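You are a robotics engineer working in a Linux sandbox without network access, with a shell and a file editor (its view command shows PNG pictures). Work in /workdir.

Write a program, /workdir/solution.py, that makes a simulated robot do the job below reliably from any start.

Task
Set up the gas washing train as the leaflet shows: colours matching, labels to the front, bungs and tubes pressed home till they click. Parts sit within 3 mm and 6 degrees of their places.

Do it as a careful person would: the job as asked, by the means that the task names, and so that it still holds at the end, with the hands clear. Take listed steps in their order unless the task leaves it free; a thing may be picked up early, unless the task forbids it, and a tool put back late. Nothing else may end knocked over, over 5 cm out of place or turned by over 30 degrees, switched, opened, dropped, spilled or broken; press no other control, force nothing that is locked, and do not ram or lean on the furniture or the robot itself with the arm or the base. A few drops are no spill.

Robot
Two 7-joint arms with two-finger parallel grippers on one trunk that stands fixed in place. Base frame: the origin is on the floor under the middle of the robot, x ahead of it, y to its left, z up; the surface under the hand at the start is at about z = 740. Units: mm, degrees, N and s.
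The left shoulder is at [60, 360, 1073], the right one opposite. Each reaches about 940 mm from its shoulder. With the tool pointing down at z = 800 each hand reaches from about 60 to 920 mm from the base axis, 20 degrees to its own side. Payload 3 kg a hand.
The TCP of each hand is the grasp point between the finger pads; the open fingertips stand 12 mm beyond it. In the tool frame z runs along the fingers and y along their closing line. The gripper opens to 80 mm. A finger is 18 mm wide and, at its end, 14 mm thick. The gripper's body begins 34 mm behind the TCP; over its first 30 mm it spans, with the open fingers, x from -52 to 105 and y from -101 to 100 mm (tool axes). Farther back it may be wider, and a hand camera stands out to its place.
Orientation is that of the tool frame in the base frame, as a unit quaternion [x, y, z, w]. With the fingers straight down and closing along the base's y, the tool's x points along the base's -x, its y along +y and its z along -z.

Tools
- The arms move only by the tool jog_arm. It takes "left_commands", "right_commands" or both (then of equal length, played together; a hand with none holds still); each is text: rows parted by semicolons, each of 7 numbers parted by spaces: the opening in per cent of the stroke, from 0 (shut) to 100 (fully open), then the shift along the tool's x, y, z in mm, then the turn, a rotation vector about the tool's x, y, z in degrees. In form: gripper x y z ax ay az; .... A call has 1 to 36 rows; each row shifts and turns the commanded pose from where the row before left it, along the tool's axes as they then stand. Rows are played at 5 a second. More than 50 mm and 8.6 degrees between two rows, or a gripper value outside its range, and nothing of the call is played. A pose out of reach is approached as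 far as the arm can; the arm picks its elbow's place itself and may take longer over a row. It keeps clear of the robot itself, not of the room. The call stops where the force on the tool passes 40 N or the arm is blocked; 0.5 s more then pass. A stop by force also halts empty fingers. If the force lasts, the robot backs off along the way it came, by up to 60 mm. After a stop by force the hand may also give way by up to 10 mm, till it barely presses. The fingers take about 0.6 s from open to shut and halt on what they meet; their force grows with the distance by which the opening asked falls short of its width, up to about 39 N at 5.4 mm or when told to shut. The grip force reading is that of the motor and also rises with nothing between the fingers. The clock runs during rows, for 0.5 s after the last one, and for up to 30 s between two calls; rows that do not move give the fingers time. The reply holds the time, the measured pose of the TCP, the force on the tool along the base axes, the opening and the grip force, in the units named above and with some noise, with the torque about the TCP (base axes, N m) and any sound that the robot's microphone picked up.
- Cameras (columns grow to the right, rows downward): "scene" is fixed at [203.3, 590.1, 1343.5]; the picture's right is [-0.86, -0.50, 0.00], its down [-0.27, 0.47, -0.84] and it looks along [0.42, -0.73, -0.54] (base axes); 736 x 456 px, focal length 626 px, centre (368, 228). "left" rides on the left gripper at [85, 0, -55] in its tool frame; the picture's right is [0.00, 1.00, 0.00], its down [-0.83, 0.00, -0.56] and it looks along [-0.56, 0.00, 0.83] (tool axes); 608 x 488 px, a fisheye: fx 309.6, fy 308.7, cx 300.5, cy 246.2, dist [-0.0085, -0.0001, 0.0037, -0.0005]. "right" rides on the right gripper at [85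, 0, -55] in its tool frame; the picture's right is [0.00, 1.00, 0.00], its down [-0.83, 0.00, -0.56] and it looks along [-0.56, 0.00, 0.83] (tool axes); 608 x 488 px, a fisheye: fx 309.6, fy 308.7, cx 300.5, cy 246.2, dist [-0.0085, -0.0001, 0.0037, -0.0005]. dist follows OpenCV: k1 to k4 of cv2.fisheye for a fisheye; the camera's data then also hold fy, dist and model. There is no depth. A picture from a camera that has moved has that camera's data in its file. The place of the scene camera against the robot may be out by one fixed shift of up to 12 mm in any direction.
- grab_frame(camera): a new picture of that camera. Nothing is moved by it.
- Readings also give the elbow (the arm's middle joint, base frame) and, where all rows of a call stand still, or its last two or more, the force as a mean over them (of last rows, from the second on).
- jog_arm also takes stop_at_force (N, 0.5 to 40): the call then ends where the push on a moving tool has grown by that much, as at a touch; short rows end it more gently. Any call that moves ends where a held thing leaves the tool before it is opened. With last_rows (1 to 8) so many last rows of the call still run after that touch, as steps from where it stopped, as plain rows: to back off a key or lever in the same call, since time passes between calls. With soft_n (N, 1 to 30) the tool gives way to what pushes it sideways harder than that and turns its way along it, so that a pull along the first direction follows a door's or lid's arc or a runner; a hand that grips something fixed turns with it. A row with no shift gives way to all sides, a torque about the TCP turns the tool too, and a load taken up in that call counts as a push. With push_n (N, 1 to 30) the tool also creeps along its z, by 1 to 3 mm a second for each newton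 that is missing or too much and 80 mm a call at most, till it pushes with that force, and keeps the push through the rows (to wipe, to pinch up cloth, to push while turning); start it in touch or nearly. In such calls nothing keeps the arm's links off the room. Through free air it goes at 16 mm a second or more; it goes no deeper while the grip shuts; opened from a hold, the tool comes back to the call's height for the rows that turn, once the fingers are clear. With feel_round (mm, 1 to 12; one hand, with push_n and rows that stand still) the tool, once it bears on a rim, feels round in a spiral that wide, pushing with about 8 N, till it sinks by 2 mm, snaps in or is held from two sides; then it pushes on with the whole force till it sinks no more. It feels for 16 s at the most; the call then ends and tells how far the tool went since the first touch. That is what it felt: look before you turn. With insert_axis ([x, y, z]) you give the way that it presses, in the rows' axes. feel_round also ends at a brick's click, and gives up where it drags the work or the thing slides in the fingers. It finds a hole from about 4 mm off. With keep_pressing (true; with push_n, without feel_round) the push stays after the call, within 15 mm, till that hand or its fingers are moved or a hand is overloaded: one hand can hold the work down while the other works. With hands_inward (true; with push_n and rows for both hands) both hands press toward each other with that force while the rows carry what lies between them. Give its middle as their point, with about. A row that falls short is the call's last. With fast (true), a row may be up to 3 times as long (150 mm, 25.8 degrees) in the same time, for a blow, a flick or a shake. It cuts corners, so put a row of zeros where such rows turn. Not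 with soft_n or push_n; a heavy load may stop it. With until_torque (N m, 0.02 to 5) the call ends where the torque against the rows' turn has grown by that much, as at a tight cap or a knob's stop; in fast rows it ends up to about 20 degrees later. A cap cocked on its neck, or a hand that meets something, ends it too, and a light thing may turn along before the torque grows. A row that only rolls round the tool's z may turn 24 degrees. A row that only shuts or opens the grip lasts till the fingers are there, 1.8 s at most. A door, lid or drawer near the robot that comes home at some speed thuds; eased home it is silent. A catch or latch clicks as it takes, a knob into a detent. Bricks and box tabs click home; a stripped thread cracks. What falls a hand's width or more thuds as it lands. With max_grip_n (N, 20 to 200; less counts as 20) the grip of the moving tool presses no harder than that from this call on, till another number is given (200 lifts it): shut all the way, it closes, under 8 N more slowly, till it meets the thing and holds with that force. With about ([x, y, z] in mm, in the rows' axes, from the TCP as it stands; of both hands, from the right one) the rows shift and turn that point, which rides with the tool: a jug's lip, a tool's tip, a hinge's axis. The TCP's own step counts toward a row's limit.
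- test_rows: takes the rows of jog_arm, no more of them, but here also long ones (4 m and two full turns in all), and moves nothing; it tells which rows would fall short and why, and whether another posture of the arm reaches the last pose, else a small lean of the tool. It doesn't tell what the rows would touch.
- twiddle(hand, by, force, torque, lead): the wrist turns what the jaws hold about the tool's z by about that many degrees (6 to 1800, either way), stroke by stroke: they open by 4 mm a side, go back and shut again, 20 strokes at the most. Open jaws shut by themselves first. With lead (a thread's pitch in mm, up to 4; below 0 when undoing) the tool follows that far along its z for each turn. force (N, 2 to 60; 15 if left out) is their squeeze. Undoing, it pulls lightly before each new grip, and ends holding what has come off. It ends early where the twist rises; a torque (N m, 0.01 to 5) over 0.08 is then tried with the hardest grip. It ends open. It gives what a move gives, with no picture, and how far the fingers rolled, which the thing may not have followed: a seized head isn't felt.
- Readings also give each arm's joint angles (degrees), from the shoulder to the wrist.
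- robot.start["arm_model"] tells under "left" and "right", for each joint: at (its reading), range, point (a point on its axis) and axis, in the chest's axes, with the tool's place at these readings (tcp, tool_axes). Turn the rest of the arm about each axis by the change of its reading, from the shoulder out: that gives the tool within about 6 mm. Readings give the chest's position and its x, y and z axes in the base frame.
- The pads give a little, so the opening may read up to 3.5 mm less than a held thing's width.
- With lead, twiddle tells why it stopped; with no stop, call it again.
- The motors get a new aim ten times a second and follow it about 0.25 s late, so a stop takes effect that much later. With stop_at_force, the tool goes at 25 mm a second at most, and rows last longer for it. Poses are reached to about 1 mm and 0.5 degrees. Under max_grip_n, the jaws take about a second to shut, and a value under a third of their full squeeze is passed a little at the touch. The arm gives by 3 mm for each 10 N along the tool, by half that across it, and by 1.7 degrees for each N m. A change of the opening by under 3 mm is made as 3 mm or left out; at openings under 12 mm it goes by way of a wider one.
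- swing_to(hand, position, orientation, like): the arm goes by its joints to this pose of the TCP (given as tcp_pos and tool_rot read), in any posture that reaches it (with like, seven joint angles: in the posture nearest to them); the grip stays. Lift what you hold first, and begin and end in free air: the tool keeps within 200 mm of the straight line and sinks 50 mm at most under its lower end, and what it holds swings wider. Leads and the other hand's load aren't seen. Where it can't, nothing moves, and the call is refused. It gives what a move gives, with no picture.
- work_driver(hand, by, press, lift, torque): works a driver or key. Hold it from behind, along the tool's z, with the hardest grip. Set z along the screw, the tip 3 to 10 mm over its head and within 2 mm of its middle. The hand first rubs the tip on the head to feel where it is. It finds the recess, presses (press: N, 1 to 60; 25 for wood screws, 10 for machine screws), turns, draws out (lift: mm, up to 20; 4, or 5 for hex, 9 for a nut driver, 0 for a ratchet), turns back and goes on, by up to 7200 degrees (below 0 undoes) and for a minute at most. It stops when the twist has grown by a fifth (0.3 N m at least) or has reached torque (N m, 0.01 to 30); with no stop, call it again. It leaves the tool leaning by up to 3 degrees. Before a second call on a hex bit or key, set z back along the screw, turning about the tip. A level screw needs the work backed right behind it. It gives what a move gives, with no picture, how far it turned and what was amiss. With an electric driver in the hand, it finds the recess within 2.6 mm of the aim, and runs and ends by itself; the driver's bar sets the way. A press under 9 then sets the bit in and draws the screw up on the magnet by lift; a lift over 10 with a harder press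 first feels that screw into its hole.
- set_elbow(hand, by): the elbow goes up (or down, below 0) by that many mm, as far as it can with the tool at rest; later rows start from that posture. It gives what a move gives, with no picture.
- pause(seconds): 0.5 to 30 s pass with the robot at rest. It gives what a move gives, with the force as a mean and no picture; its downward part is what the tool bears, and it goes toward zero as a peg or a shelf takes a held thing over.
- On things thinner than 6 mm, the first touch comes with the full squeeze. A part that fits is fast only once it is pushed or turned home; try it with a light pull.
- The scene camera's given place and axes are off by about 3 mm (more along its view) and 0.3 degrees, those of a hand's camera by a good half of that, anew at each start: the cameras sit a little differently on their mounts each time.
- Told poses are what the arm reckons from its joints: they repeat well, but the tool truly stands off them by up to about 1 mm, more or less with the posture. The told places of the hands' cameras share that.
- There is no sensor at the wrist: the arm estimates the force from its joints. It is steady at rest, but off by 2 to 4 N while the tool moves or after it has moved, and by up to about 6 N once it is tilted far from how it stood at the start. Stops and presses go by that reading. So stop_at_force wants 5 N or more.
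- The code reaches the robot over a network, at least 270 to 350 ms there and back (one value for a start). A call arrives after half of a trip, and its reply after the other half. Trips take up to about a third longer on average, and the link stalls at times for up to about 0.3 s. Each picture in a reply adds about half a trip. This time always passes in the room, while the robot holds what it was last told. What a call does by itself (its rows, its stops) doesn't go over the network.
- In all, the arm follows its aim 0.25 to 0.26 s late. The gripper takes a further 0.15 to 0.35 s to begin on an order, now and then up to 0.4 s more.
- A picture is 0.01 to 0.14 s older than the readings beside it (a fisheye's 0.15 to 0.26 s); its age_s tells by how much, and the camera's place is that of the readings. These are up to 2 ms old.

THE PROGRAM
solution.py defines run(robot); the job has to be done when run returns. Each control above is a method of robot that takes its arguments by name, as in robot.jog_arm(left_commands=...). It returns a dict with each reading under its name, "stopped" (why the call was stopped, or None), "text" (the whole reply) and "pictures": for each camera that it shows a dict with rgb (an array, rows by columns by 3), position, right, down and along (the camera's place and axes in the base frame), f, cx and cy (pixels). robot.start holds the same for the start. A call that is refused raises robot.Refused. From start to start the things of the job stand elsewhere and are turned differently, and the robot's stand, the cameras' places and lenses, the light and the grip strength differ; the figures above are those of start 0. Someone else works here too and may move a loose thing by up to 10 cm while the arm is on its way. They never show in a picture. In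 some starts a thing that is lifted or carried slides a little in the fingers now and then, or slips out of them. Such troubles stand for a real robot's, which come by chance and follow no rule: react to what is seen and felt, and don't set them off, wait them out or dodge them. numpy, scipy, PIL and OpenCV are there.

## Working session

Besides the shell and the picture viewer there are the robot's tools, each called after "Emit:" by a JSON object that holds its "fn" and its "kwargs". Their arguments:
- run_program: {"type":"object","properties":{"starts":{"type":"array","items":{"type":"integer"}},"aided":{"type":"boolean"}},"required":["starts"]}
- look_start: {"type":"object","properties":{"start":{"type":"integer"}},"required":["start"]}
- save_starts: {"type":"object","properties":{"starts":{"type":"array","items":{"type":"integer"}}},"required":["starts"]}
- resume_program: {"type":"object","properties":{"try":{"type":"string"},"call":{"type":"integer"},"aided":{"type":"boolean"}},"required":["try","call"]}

Start 0 reads:
clock: 0.0
left_tcp_pos: [643.8, 261.8, 1076.7]
left_tool_rot: [0.0, 1.0, 0.0, 0.0]
left_contact_force: [0.0, 0.0, 0.0]
left_ft_torque: [0.0, 0.0, 0.0]
left_width: 80.1
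left_gripper_force: 0.0
left_joint angles: [5.3, 7.4, 4.5, 108.3, -0.6, 64.3, 10.0]
left_elbow: [181.0, 342.0, 1376.1]
right_tcp_pos: [568.0, -265.6, 1016.0]
right_tool_rot: [-0.001, 1.0, 0.0, 0.0]
right_contact_force: [0.0, 0.0, 0.0]
right_ft_torque: [0.0, 0.0, 0.0]
right_width: 80.1
right_gripper_force: 0.0
right_joint angles: [5.8, -1.6, 4.7, 129.1, 0.2, 52.5, 10.3]
right_elbow: [131.9, -346.0, 1391.1]
chest position: [-0.1, -0.0, 1073.1]
chest axes: [[1.0, 0.0004, 0.0], [-0.0004, 1.0, 0.0], [0.0, 0.0, 1.0]]
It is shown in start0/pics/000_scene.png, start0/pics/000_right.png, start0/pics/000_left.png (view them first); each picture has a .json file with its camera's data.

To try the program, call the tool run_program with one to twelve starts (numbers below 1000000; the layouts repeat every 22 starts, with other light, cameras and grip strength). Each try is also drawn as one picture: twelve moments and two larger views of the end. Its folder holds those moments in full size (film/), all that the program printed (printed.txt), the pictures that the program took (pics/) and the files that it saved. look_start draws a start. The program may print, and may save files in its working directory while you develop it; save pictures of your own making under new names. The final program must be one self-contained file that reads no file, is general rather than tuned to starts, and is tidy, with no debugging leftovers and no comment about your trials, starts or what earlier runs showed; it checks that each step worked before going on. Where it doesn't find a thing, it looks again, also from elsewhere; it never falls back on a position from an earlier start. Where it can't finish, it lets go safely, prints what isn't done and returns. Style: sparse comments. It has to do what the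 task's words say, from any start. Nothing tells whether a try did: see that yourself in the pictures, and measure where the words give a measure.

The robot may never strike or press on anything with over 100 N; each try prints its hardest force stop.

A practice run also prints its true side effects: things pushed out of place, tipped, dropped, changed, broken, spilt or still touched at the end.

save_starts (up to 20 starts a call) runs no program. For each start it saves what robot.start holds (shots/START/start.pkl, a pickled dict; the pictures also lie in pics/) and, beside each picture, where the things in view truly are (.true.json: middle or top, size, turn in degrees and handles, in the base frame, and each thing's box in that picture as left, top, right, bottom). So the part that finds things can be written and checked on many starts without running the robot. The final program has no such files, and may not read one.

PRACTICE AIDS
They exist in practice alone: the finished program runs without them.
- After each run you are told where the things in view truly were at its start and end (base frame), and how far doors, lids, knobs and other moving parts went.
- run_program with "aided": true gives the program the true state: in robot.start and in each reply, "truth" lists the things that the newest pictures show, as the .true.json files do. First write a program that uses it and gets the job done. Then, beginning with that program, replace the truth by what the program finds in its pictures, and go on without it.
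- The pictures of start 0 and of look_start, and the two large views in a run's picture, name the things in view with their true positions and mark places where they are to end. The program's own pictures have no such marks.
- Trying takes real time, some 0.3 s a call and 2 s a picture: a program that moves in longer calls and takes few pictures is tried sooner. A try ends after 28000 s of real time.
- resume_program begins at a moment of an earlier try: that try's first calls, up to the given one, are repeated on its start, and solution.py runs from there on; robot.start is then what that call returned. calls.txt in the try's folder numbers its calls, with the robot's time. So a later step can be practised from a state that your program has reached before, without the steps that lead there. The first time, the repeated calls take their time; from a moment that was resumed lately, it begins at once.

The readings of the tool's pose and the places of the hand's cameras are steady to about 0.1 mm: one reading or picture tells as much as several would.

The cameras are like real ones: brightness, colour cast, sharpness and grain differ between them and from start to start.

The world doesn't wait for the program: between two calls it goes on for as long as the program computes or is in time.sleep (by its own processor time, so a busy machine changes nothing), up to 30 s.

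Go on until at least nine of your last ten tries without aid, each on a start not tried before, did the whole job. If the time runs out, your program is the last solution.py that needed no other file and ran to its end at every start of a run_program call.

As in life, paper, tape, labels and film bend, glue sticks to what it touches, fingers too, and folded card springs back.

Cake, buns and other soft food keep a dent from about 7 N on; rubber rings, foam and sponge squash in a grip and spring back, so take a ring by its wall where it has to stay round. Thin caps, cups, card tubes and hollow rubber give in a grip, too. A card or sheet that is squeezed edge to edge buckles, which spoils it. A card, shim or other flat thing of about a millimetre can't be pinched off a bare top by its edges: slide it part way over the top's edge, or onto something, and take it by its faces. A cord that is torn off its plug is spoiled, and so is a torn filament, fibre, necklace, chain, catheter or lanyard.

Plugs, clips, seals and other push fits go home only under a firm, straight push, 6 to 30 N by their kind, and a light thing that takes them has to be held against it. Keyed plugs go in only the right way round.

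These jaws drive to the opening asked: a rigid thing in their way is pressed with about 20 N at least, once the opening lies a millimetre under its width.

```bash
cd /workdir; ls -laR . | head -50; for f in start0/pics/*.json; do echo $f; cat $f; echo; done; nproc; free -g; python3 -c "import cv2, scipy, numpy; print(cv2.__version__, scipy.__version__, numpy.__version__)"
```

```text
.:
total 16
drwxr-xr-x  4 agent agent 4096 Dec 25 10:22 .
drwxr-xr-x 22 root  root  4096 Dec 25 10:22 ..
drwxr-xr-x  2 agent agent 4096 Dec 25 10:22 pics
drwxr-xr-x  3 agent agent 4096 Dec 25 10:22 start0

./pics:
total 8
drwxr-xr-x 2 agent agent 4096 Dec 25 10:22 .
drwxr-xr-x 4 agent agent 4096 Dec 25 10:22 ..

./start0:
total 12
drwxr-xr-x 3 agent agent 4096 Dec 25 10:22 .
drwxr-xr-x 4 agent agent 4096 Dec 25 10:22 ..
drwxr-xr-x 2 agent agent 4096 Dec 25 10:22 pics

./start0/pics:
total 1316
drwxr-xr-x 2 agent agent   4096 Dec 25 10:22 .
drwxr-xr-x 3 agent agent   4096 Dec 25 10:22 ..
-rw-r--r-- 1 agent agent    272 Jan  1  1970 000_left.json
-rw-r--r-- 1 agent agent 436247 Jan  1  1970 000_left.png
-rw-r--r-- 1 agent agent    272 Jan  1  1970 000_right.json
-rw-r--r-- 1 agent agent 420261 Jan  1  1970 000_right.png
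-rw-r--r-- 1 agent agent    195 Jan  1  1970 000_scene.json
-rw-r--r-- 1 agent agent 465276 Jan  1  1970 000_scene.png
start0/pics/000_left.json
{"position": [558.6, 262.2, 1132.1], "right": [-0.001, 1.0, -0.0014], "down": [0.8272, 0.0017, 0.5618], "along": [0.5618, -0.0006, -0.8272], "f": 309.6, "cx": 300.5, "cy": 246.2, "fy": 308.7, "dist": [-0.0085, -0.0001, 0.0037, -0.0005], "model": "fisheye", "age_s": 0.221}
start0/pics/000_right.json
{"position": [482.7, -266.3, 1071.1], "right": [-0.0026, 1.0, -0.0015], "down": [0.8273, 0.003, 0.5619], "along": [0.5619, 0.0002, -0.8273], "f": 309.6, "cx": 300.5, "cy": 246.2, "fy": 308.7, "dist": [-0.0085, -0.0001, 0.0037, -0.0005], "model": "fisheye", "age_s": 0.213}
start0/pics/000_scene.json
{"position": [203.3, 590.1, 1343.5], "right": [-0.8648, -0.5022, 0.0], "down": [-0.272, 0.4683, -0.8407], "along": [0.4222, -0.727, -0.5416], "f": 626.4, "cx": 368.0, "cy": 228.0, "age_s": 0.103}
2
               total        used        free      shared  buff/cache   available
Mem:               3           0           3           0           0           3
Swap:              0           0           0
4.12.0 1.16.1 2.3.5
```

View /workdir/start0/pics/000_scene.png

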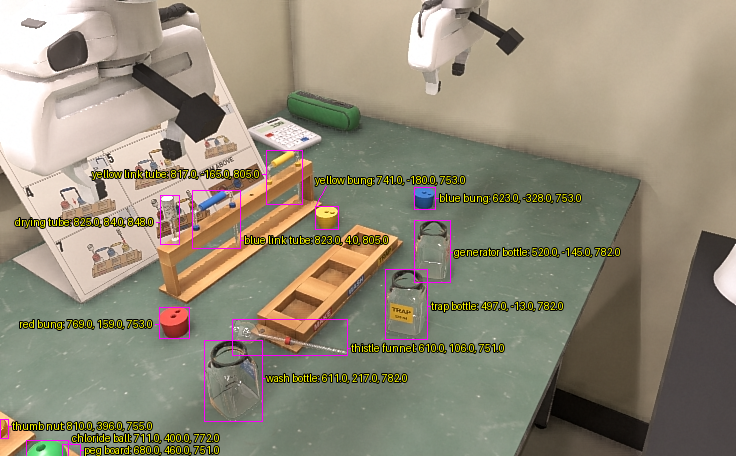

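View /workdir/start0/pics/000_right.png

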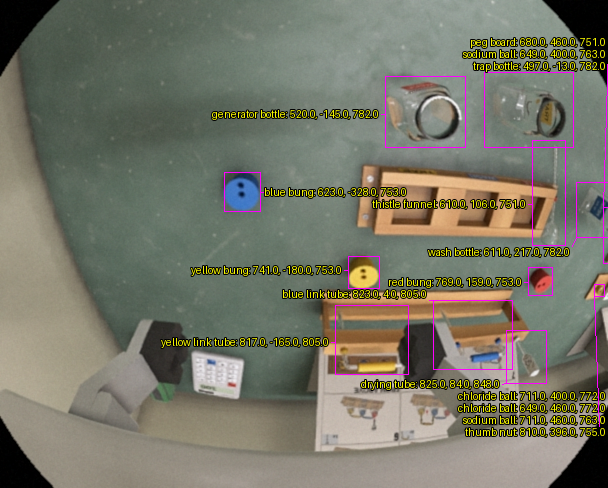

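View /workdir/start0/pics/000_left.png

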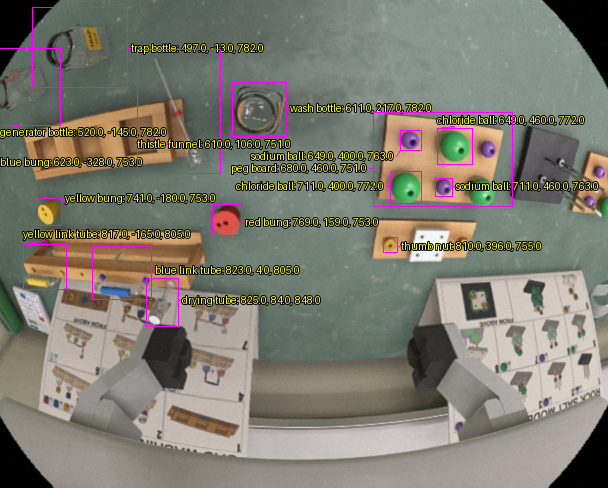

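Emit:
{"fn": "save_starts", "kwargs": {"starts": [0,1,2,3,4,5,6,7,8,9,10]}}

```text
shots/0: start.pkl, pics/000_scene.true.json, pics/000_right.true.json, pics/000_left.true.json
shots/1: start.pkl, pics/000_scene.true.json, pics/000_right.true.json, pics/000_left.true.json
shots/2: start.pkl, pics/000_scene.true.json, pics/000_right.true.json, pics/000_left.true.json
shots/3: start.pkl, pics/000_scene.true.json, pics/000_right.true.json, pics/000_left.true.json
shots/4: start.pkl, pics/000_scene.true.json, pics/000_right.true.json, pics/000_left.true.json
shots/5: start.pkl, pics/000_scene.true.json, pics/000_right.true.json, pics/000_left.true.json
shots/6: start.pkl, pics/000_scene.true.json, pics/000_right.true.json, pics/000_left.true.json
shots/7: start.pkl, pics/000_scene.true.json, pics/000_right.true.json, pics/000_left.true.json
shots/8: start.pkl, pics/000_scene.true.json, pics/000_right.true.json, pics/000_left.true.json
shots/9: start.pkl, pics/000_scene.true.json, pics/000_right.true.json, pics/000_left.true.json
shots/10: start.pkl, pics/000_scene.true.json, pics/000_right.true.json, pics/000_left.true.json
```

Emit:
{"fn": "look_start", "kwargs": {"start": 1}}

```text
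clock: 0.0
left_tcp_pos: [511.7, 172.1, 1068.0]
left_tool_rot: [0.0, 1.0, 0.001, -0.001]
left_contact_force: [0.0, 0.0, 0.0]
left_ft_torque: [0.0, 0.0, 0.0]
left_width: 80.1
left_gripper_force: 0.1
left_joint angles: [17.1, -9.6, 5.3, 130.0, 1.0, 59.7, 21.8]
left_elbow: [84.0, 343.9, 1398.1]
right_tcp_pos: [573.9, -279.6, 1007.2]
right_tool_rot: [-0.001, 1.0, 0.0, 0.0]
right_contact_force: [0.0, 0.0, 0.0]
right_ft_torque: [0.0, 0.0, 0.0]
right_width: 80.1
right_gripper_force: 0.0
right_joint angles: [4.7, -0.4, 4.1, 129.1, 0.0, 51.3, 8.8]
right_elbow: [138.9, -347.1, 1390.0]
chest position: [0.0, 0.2, 1073.0]
chest axes: [[1.0, 0.0004, 0.0], [-0.0004, 1.0, 0.0], [0.0, 0.0, 1.0]]
pictures: runs/002_start1/pics/000_scene.png, runs/002_start1/pics/000_right.png, runs/002_start1/pics/000_left.png
```

```bash
cd /workdir; ls -R shots/0 runs; cat shots/0/pics/000_scene.true.json; echo; cat shots/0/pics/000_left.true.json; echo; python3 -c "
import pickle
d=pickle.load(open('shots/0/start.pkl','rb'))
for k,v in d.items():
    if k=='pictures':
        for c,p in v.items(): print(c,{a:(b if a!='rgb' else b.shape) for a,b in p.items()})
    else: print(k,v)
"
```

```text
runs:
002_start1

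runs/002_start1:
pics

runs/002_start1/pics:
000_left.json
000_left.png
000_right.json
000_right.png
000_scene.json
000_scene.png

shots/0:
pics
start.pkl

shots/0/pics:
000_left.json
000_left.png
000_left.true.json
000_right.json
000_right.png
000_right.true.json
000_scene.json
000_scene.png
000_scene.true.json
{"time_s": 0.0, "things": [{"name": "generator bottle", "centre": [520.0, -145.0, 782.0], "size": [50.0, 50.0, 84.0], "yaw": -72.0, "tilt": 0, "foot_top_z": [740.0, 824.0], "box": [414, 220, 450, 282]}, {"name": "wash bottle", "centre": [611.0, 217.0, 782.0], "size": [50.0, 50.0, 84.0], "yaw": -13.0, "tilt": 0, "foot_top_z": [740.0, 824.0], "box": [204, 340, 262, 421]}, {"name": "trap bottle", "centre": [497.0, -13.0, 782.0], "size": [50.0, 50.0, 84.0], "yaw": -168.0, "tilt": 0, "foot_top_z": [740.0, 824.0], "box": [385, 269, 427, 339]}, {"name": "red bung", "centre": [769.0, 159.0, 753.0], "size": [38.0, 39.0, 26.0], "yaw": -75.0, "tilt": 0, "foot_top_z": [740.0, 766.0], "box": [159, 307, 189, 338]}, {"name": "blue bung", "centre": [623.0, -328.0, 753.0], "size": [38.0, 39.0, 26.0], "yaw": -177.0, "tilt": 0, "foot_top_z": [740.0, 766.0], "box": [414, 187, 435, 209]}, {"name": "yellow bung", "centre": [741.0, -180.0, 753.0], "size": [38.0, 39.0, 26.0], "yaw": -166.0, "tilt": 0, "foot_top_z": [740.0, 766.0], "box": [315, 206, 338, 229]}, {"name": "blue link tube", "centre": [823.0, 4.0, 805.0], "size": [89.0, 12.0, 114.0], "yaw": -92.0, "tilt": 0, "foot_top_z": [748.0, 862.0], "box": [192, 190, 240, 248]}, {"name": "yellow link tube", "centre": [817.0, -165.0, 805.0], "size": [89.0, 12.0, 114.0], "yaw": -92.0, "tilt": 0, "foot_top_z": [748.0, 862.0], "box": [266, 150, 302, 204]}, {"name": "thistle funnel", "centre": [610.0, 106.0, 751.0], "size": [31.0, 31.0, 155.0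], "yaw": -161.0, "tilt": 86, "foot_top_z": [731.0, 771.0], "box": [232, 319, 347, 355]}, {"name": "drying tube", "centre": [825.0, 84.0, 848.0], "size": [18.0, 18.0, 104.0], "yaw": -92.0, "tilt": 0, "foot_top_z": [796.0, 900.0], "box": [160, 195, 179, 244]}, {"name": "chloride ball", "centre": [711.0, 400.0, 772.0], "size": [41.0, 41.0, 40.0], "yaw": -90.0, "tilt": 0, "foot_top_z": [752.0, 792.0], "box": [26, 440, 68, 456]}, {"name": "sodium ball", "centre": [649.0, 400.0, 763.0], "size": [24.0, 24.0, 22.0], "yaw": -90.0, "tilt": 0, "foot_top_z": [752.0, 774.0]}, {"name": "chloride ball", "centre": [649.0, 460.0, 772.0], "size": [41.0, 41.0, 40.0], "yaw": -90.0, "tilt": 0, "foot_top_z": [752.0, 792.0]}, {"name": "sodium ball", "centre": [711.0, 460.0, 763.0], "size": [24.0, 24.0, 22.0], "yaw": -90.0, "tilt": 0, "foot_top_z": [752.0, 774.0]}, {"name": "thumb nut", "centre": [810.0, 396.0, 755.0], "size": [21.0, 21.0, 14.0], "yaw": 90.0, "tilt": 0, "foot_top_z": [748.0, 762.0], "box": [0, 419, 8, 438]}, {"name": "peg board", "centre": [680.0, 460.0, 751.0], "size": [180.0, 120.0, 23.0], "yaw": -90.0, "tilt": 0, "foot_top_z": [740.0, 763.0], "box": [62, 444, 80, 456]}]}
{"time_s": 0.0, "things": [{"name": "generator bottle", "centre": [520.0, -145.0, 782.0], "size": [50.0, 50.0, 84.0], "yaw": -72.0, "tilt": 0, "foot_top_z": [740.0, 824.0], "box": [-19, 48, 60, 125]}, {"name": "wash bottle", "centre": [611.0, 217.0, 782.0], "size": [50.0, 50.0, 84.0], "yaw": -13.0, "tilt": 0, "foot_top_z": [740.0, 824.0], "box": [232, 82, 286, 136]}, {"name": "trap bottle", "centre": [497.0, -13.0, 782.0], "size": [50.0, 50.0, 84.0], "yaw": -168.0, "tilt": 0, "foot_top_z": [740.0, 824.0], "box": [32, 7, 127, 87]}, {"name": "red bung", "centre": [769.0, 159.0, 753.0], "size": [38.0, 39.0, 26.0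], "yaw": -75.0, "tilt": 0, "foot_top_z": [740.0, 766.0], "box": [212, 204, 241, 235]}, {"name": "blue bung", "centre": [623.0, -328.0, 753.0], "size": [38.0, 39.0, 26.0], "yaw": -177.0, "tilt": 0, "foot_top_z": [740.0, 766.0], "box": [-25, 149, -1, 177]}, {"name": "yellow bung", "centre": [741.0, -180.0, 753.0], "size": [38.0, 39.0, 26.0], "yaw": -166.0, "tilt": 0, "foot_top_z": [740.0, 766.0], "box": [37, 198, 61, 225]}, {"name": "blue link tube", "centre": [823.0, 4.0, 805.0], "size": [89.0, 12.0, 114.0], "yaw": -92.0, "tilt": 0, "foot_top_z": [748.0, 862.0], "box": [92, 246, 151, 299]}, {"name": "yellow link tube", "centre": [817.0, -165.0, 805.0], "size": [89.0, 12.0, 114.0], "yaw": -92.0, "tilt": 0, "foot_top_z": [748.0, 862.0], "box": [23, 244, 66, 289]}, {"name": "thistle funnel", "centre": [610.0, 106.0, 751.0], "size": [31.0, 31.0, 155.0], "yaw": -161.0, "tilt": 86, "foot_top_z": [731.0, 771.0], "box": [137, 49, 220, 173]}, {"name": "drying tube", "centre": [825.0, 84.0, 848.0], "size": [18.0, 18.0, 104.0], "yaw": -92.0, "tilt": 0, "foot_top_z": [796.0, 900.0], "box": [146, 278, 178, 326]}, {"name": "chloride ball", "centre": [711.0, 400.0, 772.0], "size": [41.0, 41.0, 40.0], "yaw": -90.0, "tilt": 0, "foot_top_z": [752.0, 792.0], "box": [390, 171, 421, 203]}, {"name": "sodium ball", "centre": [649.0, 400.0, 763.0], "size": [24.0, 24.0, 22.0], "yaw": -90.0, "tilt": 0, "foot_top_z": [752.0, 774.0], "box": [400, 130, 421, 150]}, {"name": "chloride ball", "centre": [649.0, 460.0, 772.0], "size": [41.0, 41.0, 40.0], "yaw": -90.0, "tilt": 0, "foot_top_z": [752.0, 792.0], "box": [437, 128, 472, 164]}, {"name": "sodium ball", "centre": [711.0, 460.0, 763.0], "size": [24.0, 24.0, 22.0], "yaw": -90.0, "tilt": 0, "foot_top_z": [752.0, 774.0], "box": [435, 178, 452, 196]},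 {"name": "thumb nut", "centre": [810.0, 396.0, 755.0], "size": [21.0, 21.0, 14.0], "yaw": 90.0, "tilt": 0, "foot_top_z": [748.0, 762.0], "box": [383, 237, 397, 252]}, {"name": "peg board", "centre": [680.0, 460.0, 751.0], "size": [180.0, 120.0, 23.0], "yaw": -90.0, "tilt": 0, "foot_top_z": [740.0, 763.0], "box": [373, 112, 512, 206]}]}
stopped None
text clock: 0.0
left_tcp_pos: [643.8, 261.8, 1076.7]
left_tool_rot: [0.0, 1.0, 0.0, 0.0]
left_contact_force: [0.0, 0.0, 0.0]
left_ft_torque: [0.0, 0.0, 0.0]
left_width: 80.1
left_gripper_force: 0.0
left_joint angles: [5.3, 7.4, 4.5, 108.3, -0.6, 64.3, 10.0]
left_elbow: [181.0, 342.0, 1376.1]
right_tcp_pos: [568.0, -265.6, 1016.0]
right_tool_rot: [-0.001, 1.0, 0.0, 0.0]
right_contact_force: [0.0, 0.0, 0.0]
right_ft_torque: [0.0, 0.0, 0.0]
right_width: 80.1
right_gripper_force: 0.0
right_joint angles: [5.8, -1.6, 4.7, 129.1, 0.2, 52.5, 10.3]
right_elbow: [131.9, -346.0, 1391.1]
chest position: [-0.1, -0.0, 1073.1]
chest axes: [[1.0, 0.0004, 0.0], [-0.0004, 1.0, 0.0], [0.0, 0.0, 1.0]]
clock 0.0
left_tcp_pos [643.8, 261.8, 1076.7]
left_tool_rot [0.0, 1.0, 0.0, 0.0]
left_contact_force [0.0, 0.0, 0.0]
left_ft_torque [0.0, 0.0, 0.0]
left_width 80.1
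left_gripper_force 0.0
left_joint angles [5.3, 7.4, 4.5, 108.3, -0.6, 64.3, 10.0]
left_elbow [181.0, 342.0, 1376.1]
right_tcp_pos [568.0, -265.6, 1016.0]
right_tool_rot [-0.001, 1.0, 0.0, 0.0]
right_contact_force [0.0, 0.0, 0.0]
right_ft_torque [0.0, 0.0, 0.0]
right_width 80.1
right_gripper_force 0.0
right_joint angles [5.8, -1.6, 4.7, 129.1, 0.2, 52.5, 10.3]
right_elbow [131.9, -346.0, 1391.1]
chest position [-0.1, -0.0, 1073.1]
chest axes [[1.0, 0.0004, 0.0], [-0.0004, 1.0, 0.0], [0.0, 0.0, 1.0]]
scene {'position': array([ 203.3,  590.1, 1343.5]), 'right': array([-0.8648, -0.5022,  0.    ]), 'down': array([-0.272 ,  0.4683, -0.8407]), 'along': array([ 0.4222, -0.727 , -0.5416]), 'f': 626.4, 'cx': 368.0, 'cy': 228.0, 'age_s': 0.103, 'rgb': (456, 736, 3)}
right {'position': array([ 482.7, -266.3, 1071.1]), 'right': array([-0.0026,  1.    , -0.0015]), 'down': array([0.8273, 0.003 , 0.5619]), 'along': array([ 5.619e-01,  2.000e-04, -8.273e-01]), 'f': 309.6, 'cx': 300.5, 'cy': 246.2, 'fy': 308.7, 'dist': array([-0.0085, -0.0001,  0.0037, -0.0005]), 'model': 'fisheye', 'age_s': 0.213, 'rgb': (488, 608, 3)}
left {'position': array([ 558.6,  262.2, 1132.1]), 'right': array([-0.001 ,  1.    , -0.0014]), 'down': array([0.8272, 0.0017, 0.5618]), 'along': array([ 5.618e-01, -6.000e-04, -8.272e-01]), 'f': 309.6, 'cx': 300.5, 'cy': 246.2, 'fy': 308.7, 'dist': array([-0.0085, -0.0001,  0.0037, -0.0005]), 'model': 'fisheye', 'age_s': 0.221, 'rgb': (488, 608, 3)}
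arm_model {'left': {'at': [5.26, 7.39, 4.52, 108.32, -0.64, 64.32, 10.03], 'range': [[-164.0, 164.0], [-99.0, 99.0], [-164.0, 164.0], [6.0, 174.0], [-164.0, 164.0], [-33.0, 179.0], [-209.0, 119.0]], 'point': [[60.0, 360.0, 0.0], [60.0, 360.0, 0.0], [100.5, 356.3, 313.4], [181.1, 342.3, 302.8], [557.2, 276.8, 210.7], [557.2, 276.8, 210.7], [643.9, 261.4, 103.7]], 'axis': [[0.0, 0.0, -1.0], [0.0917, 0.9958, 0.0], [-0.1281, 0.0118, -0.9917], [0.1693, 0.9855, -0.0101], [-0.8875, 0.1569, 0.4334], [0.1741, 0.9847, -0.0001], [0.0001, 0.0001, 1.0]], 'slides': [False, False, False, False, False, False, False], 'tcp': [643.9, 261.4, 3.7], 'tool_axes': [[-1.0, -0.0002, 0.0001], [-0.0002, 1.0, 0.0], [-0.0001, -0.0001, -1.0]]}, 'right': {'at': [5.82, -1.61, 4.66, 129.08, 0.17, 52.52, 10.28], 'range': [[-164.0, 164.0], [-99.0, 99.0], [-164.0, 164.0], [6.0, 174.0], [-164.0, 164.0], [-33.0, 179.0], [-209.0, 119.0]], 'point': [[60.0, -360.0, 0.0], [60.0, -360.0, 0.0], [51.2, -360.9, 315.9], [132.3, -345.9, 318.2], [481.4, -281.7, 150.0], [481.4, -281.7, 150.0], [567.9, -265.9, 43.0]], 'axis': [[0.0, 0.0, 1.0], [-0.1014, 0.9948, 0.0], [-0.0279, -0.0028, 0.9996], [-0.1818, 0.9833, -0.0023], [0.7806, 0.1429, -0.6085], [-0.1801, 0.9837, 0.0], [-0.0001, 0.0, -1.0]], 'slides': [False, False, False, False, False, False, False], 'tcp': [567.9, -265.9, -57.0], 'tool_axes': [[-1.0, -0.0017, 0.0001], [-0.0017, 1.0, 0.0], [-0.0001, 0.0, -1.0]]}}
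```

View /workdir/runs/002_start1/pics/000_scene.png

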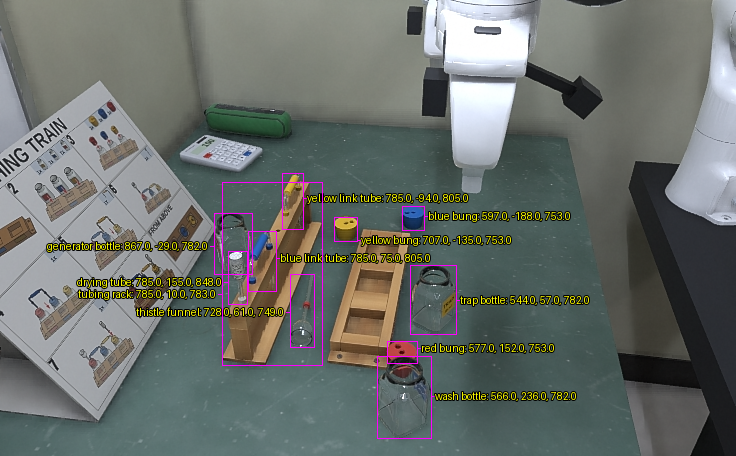

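Emit:
{"fn": "save_starts", "kwargs": {"starts": [11,12,13,14,15,16,17,18,19,20,21]}}

```text
shots/11: start.pkl, pics/000_scene.true.json, pics/000_right.true.json, pics/000_left.true.json
shots/12: start.pkl, pics/000_scene.true.json, pics/000_right.true.json, pics/000_left.true.json
shots/13: start.pkl, pics/000_scene.true.json, pics/000_right.true.json, pics/000_left.true.json
shots/14: start.pkl, pics/000_scene.true.json, pics/000_right.true.json, pics/000_left.true.json
shots/15: start.pkl, pics/000_scene.true.json, pics/000_right.true.json, pics/000_left.true.json
shots/16: start.pkl, pics/000_scene.true.json, pics/000_right.true.json, pics/000_left.true.json
shots/17: start.pkl, pics/000_scene.true.json, pics/000_right.true.json, pics/000_left.true.json
shots/18: start.pkl, pics/000_scene.true.json, pics/000_right.true.json, pics/000_left.true.json
shots/19: start.pkl, pics/000_scene.true.json, pics/000_right.true.json, pics/000_left.true.json
shots/20: start.pkl, pics/000_scene.true.json, pics/000_right.true.json, pics/000_left.true.json
shots/21: start.pkl, pics/000_scene.true.json, pics/000_right.true.json, pics/000_left.true.json
```

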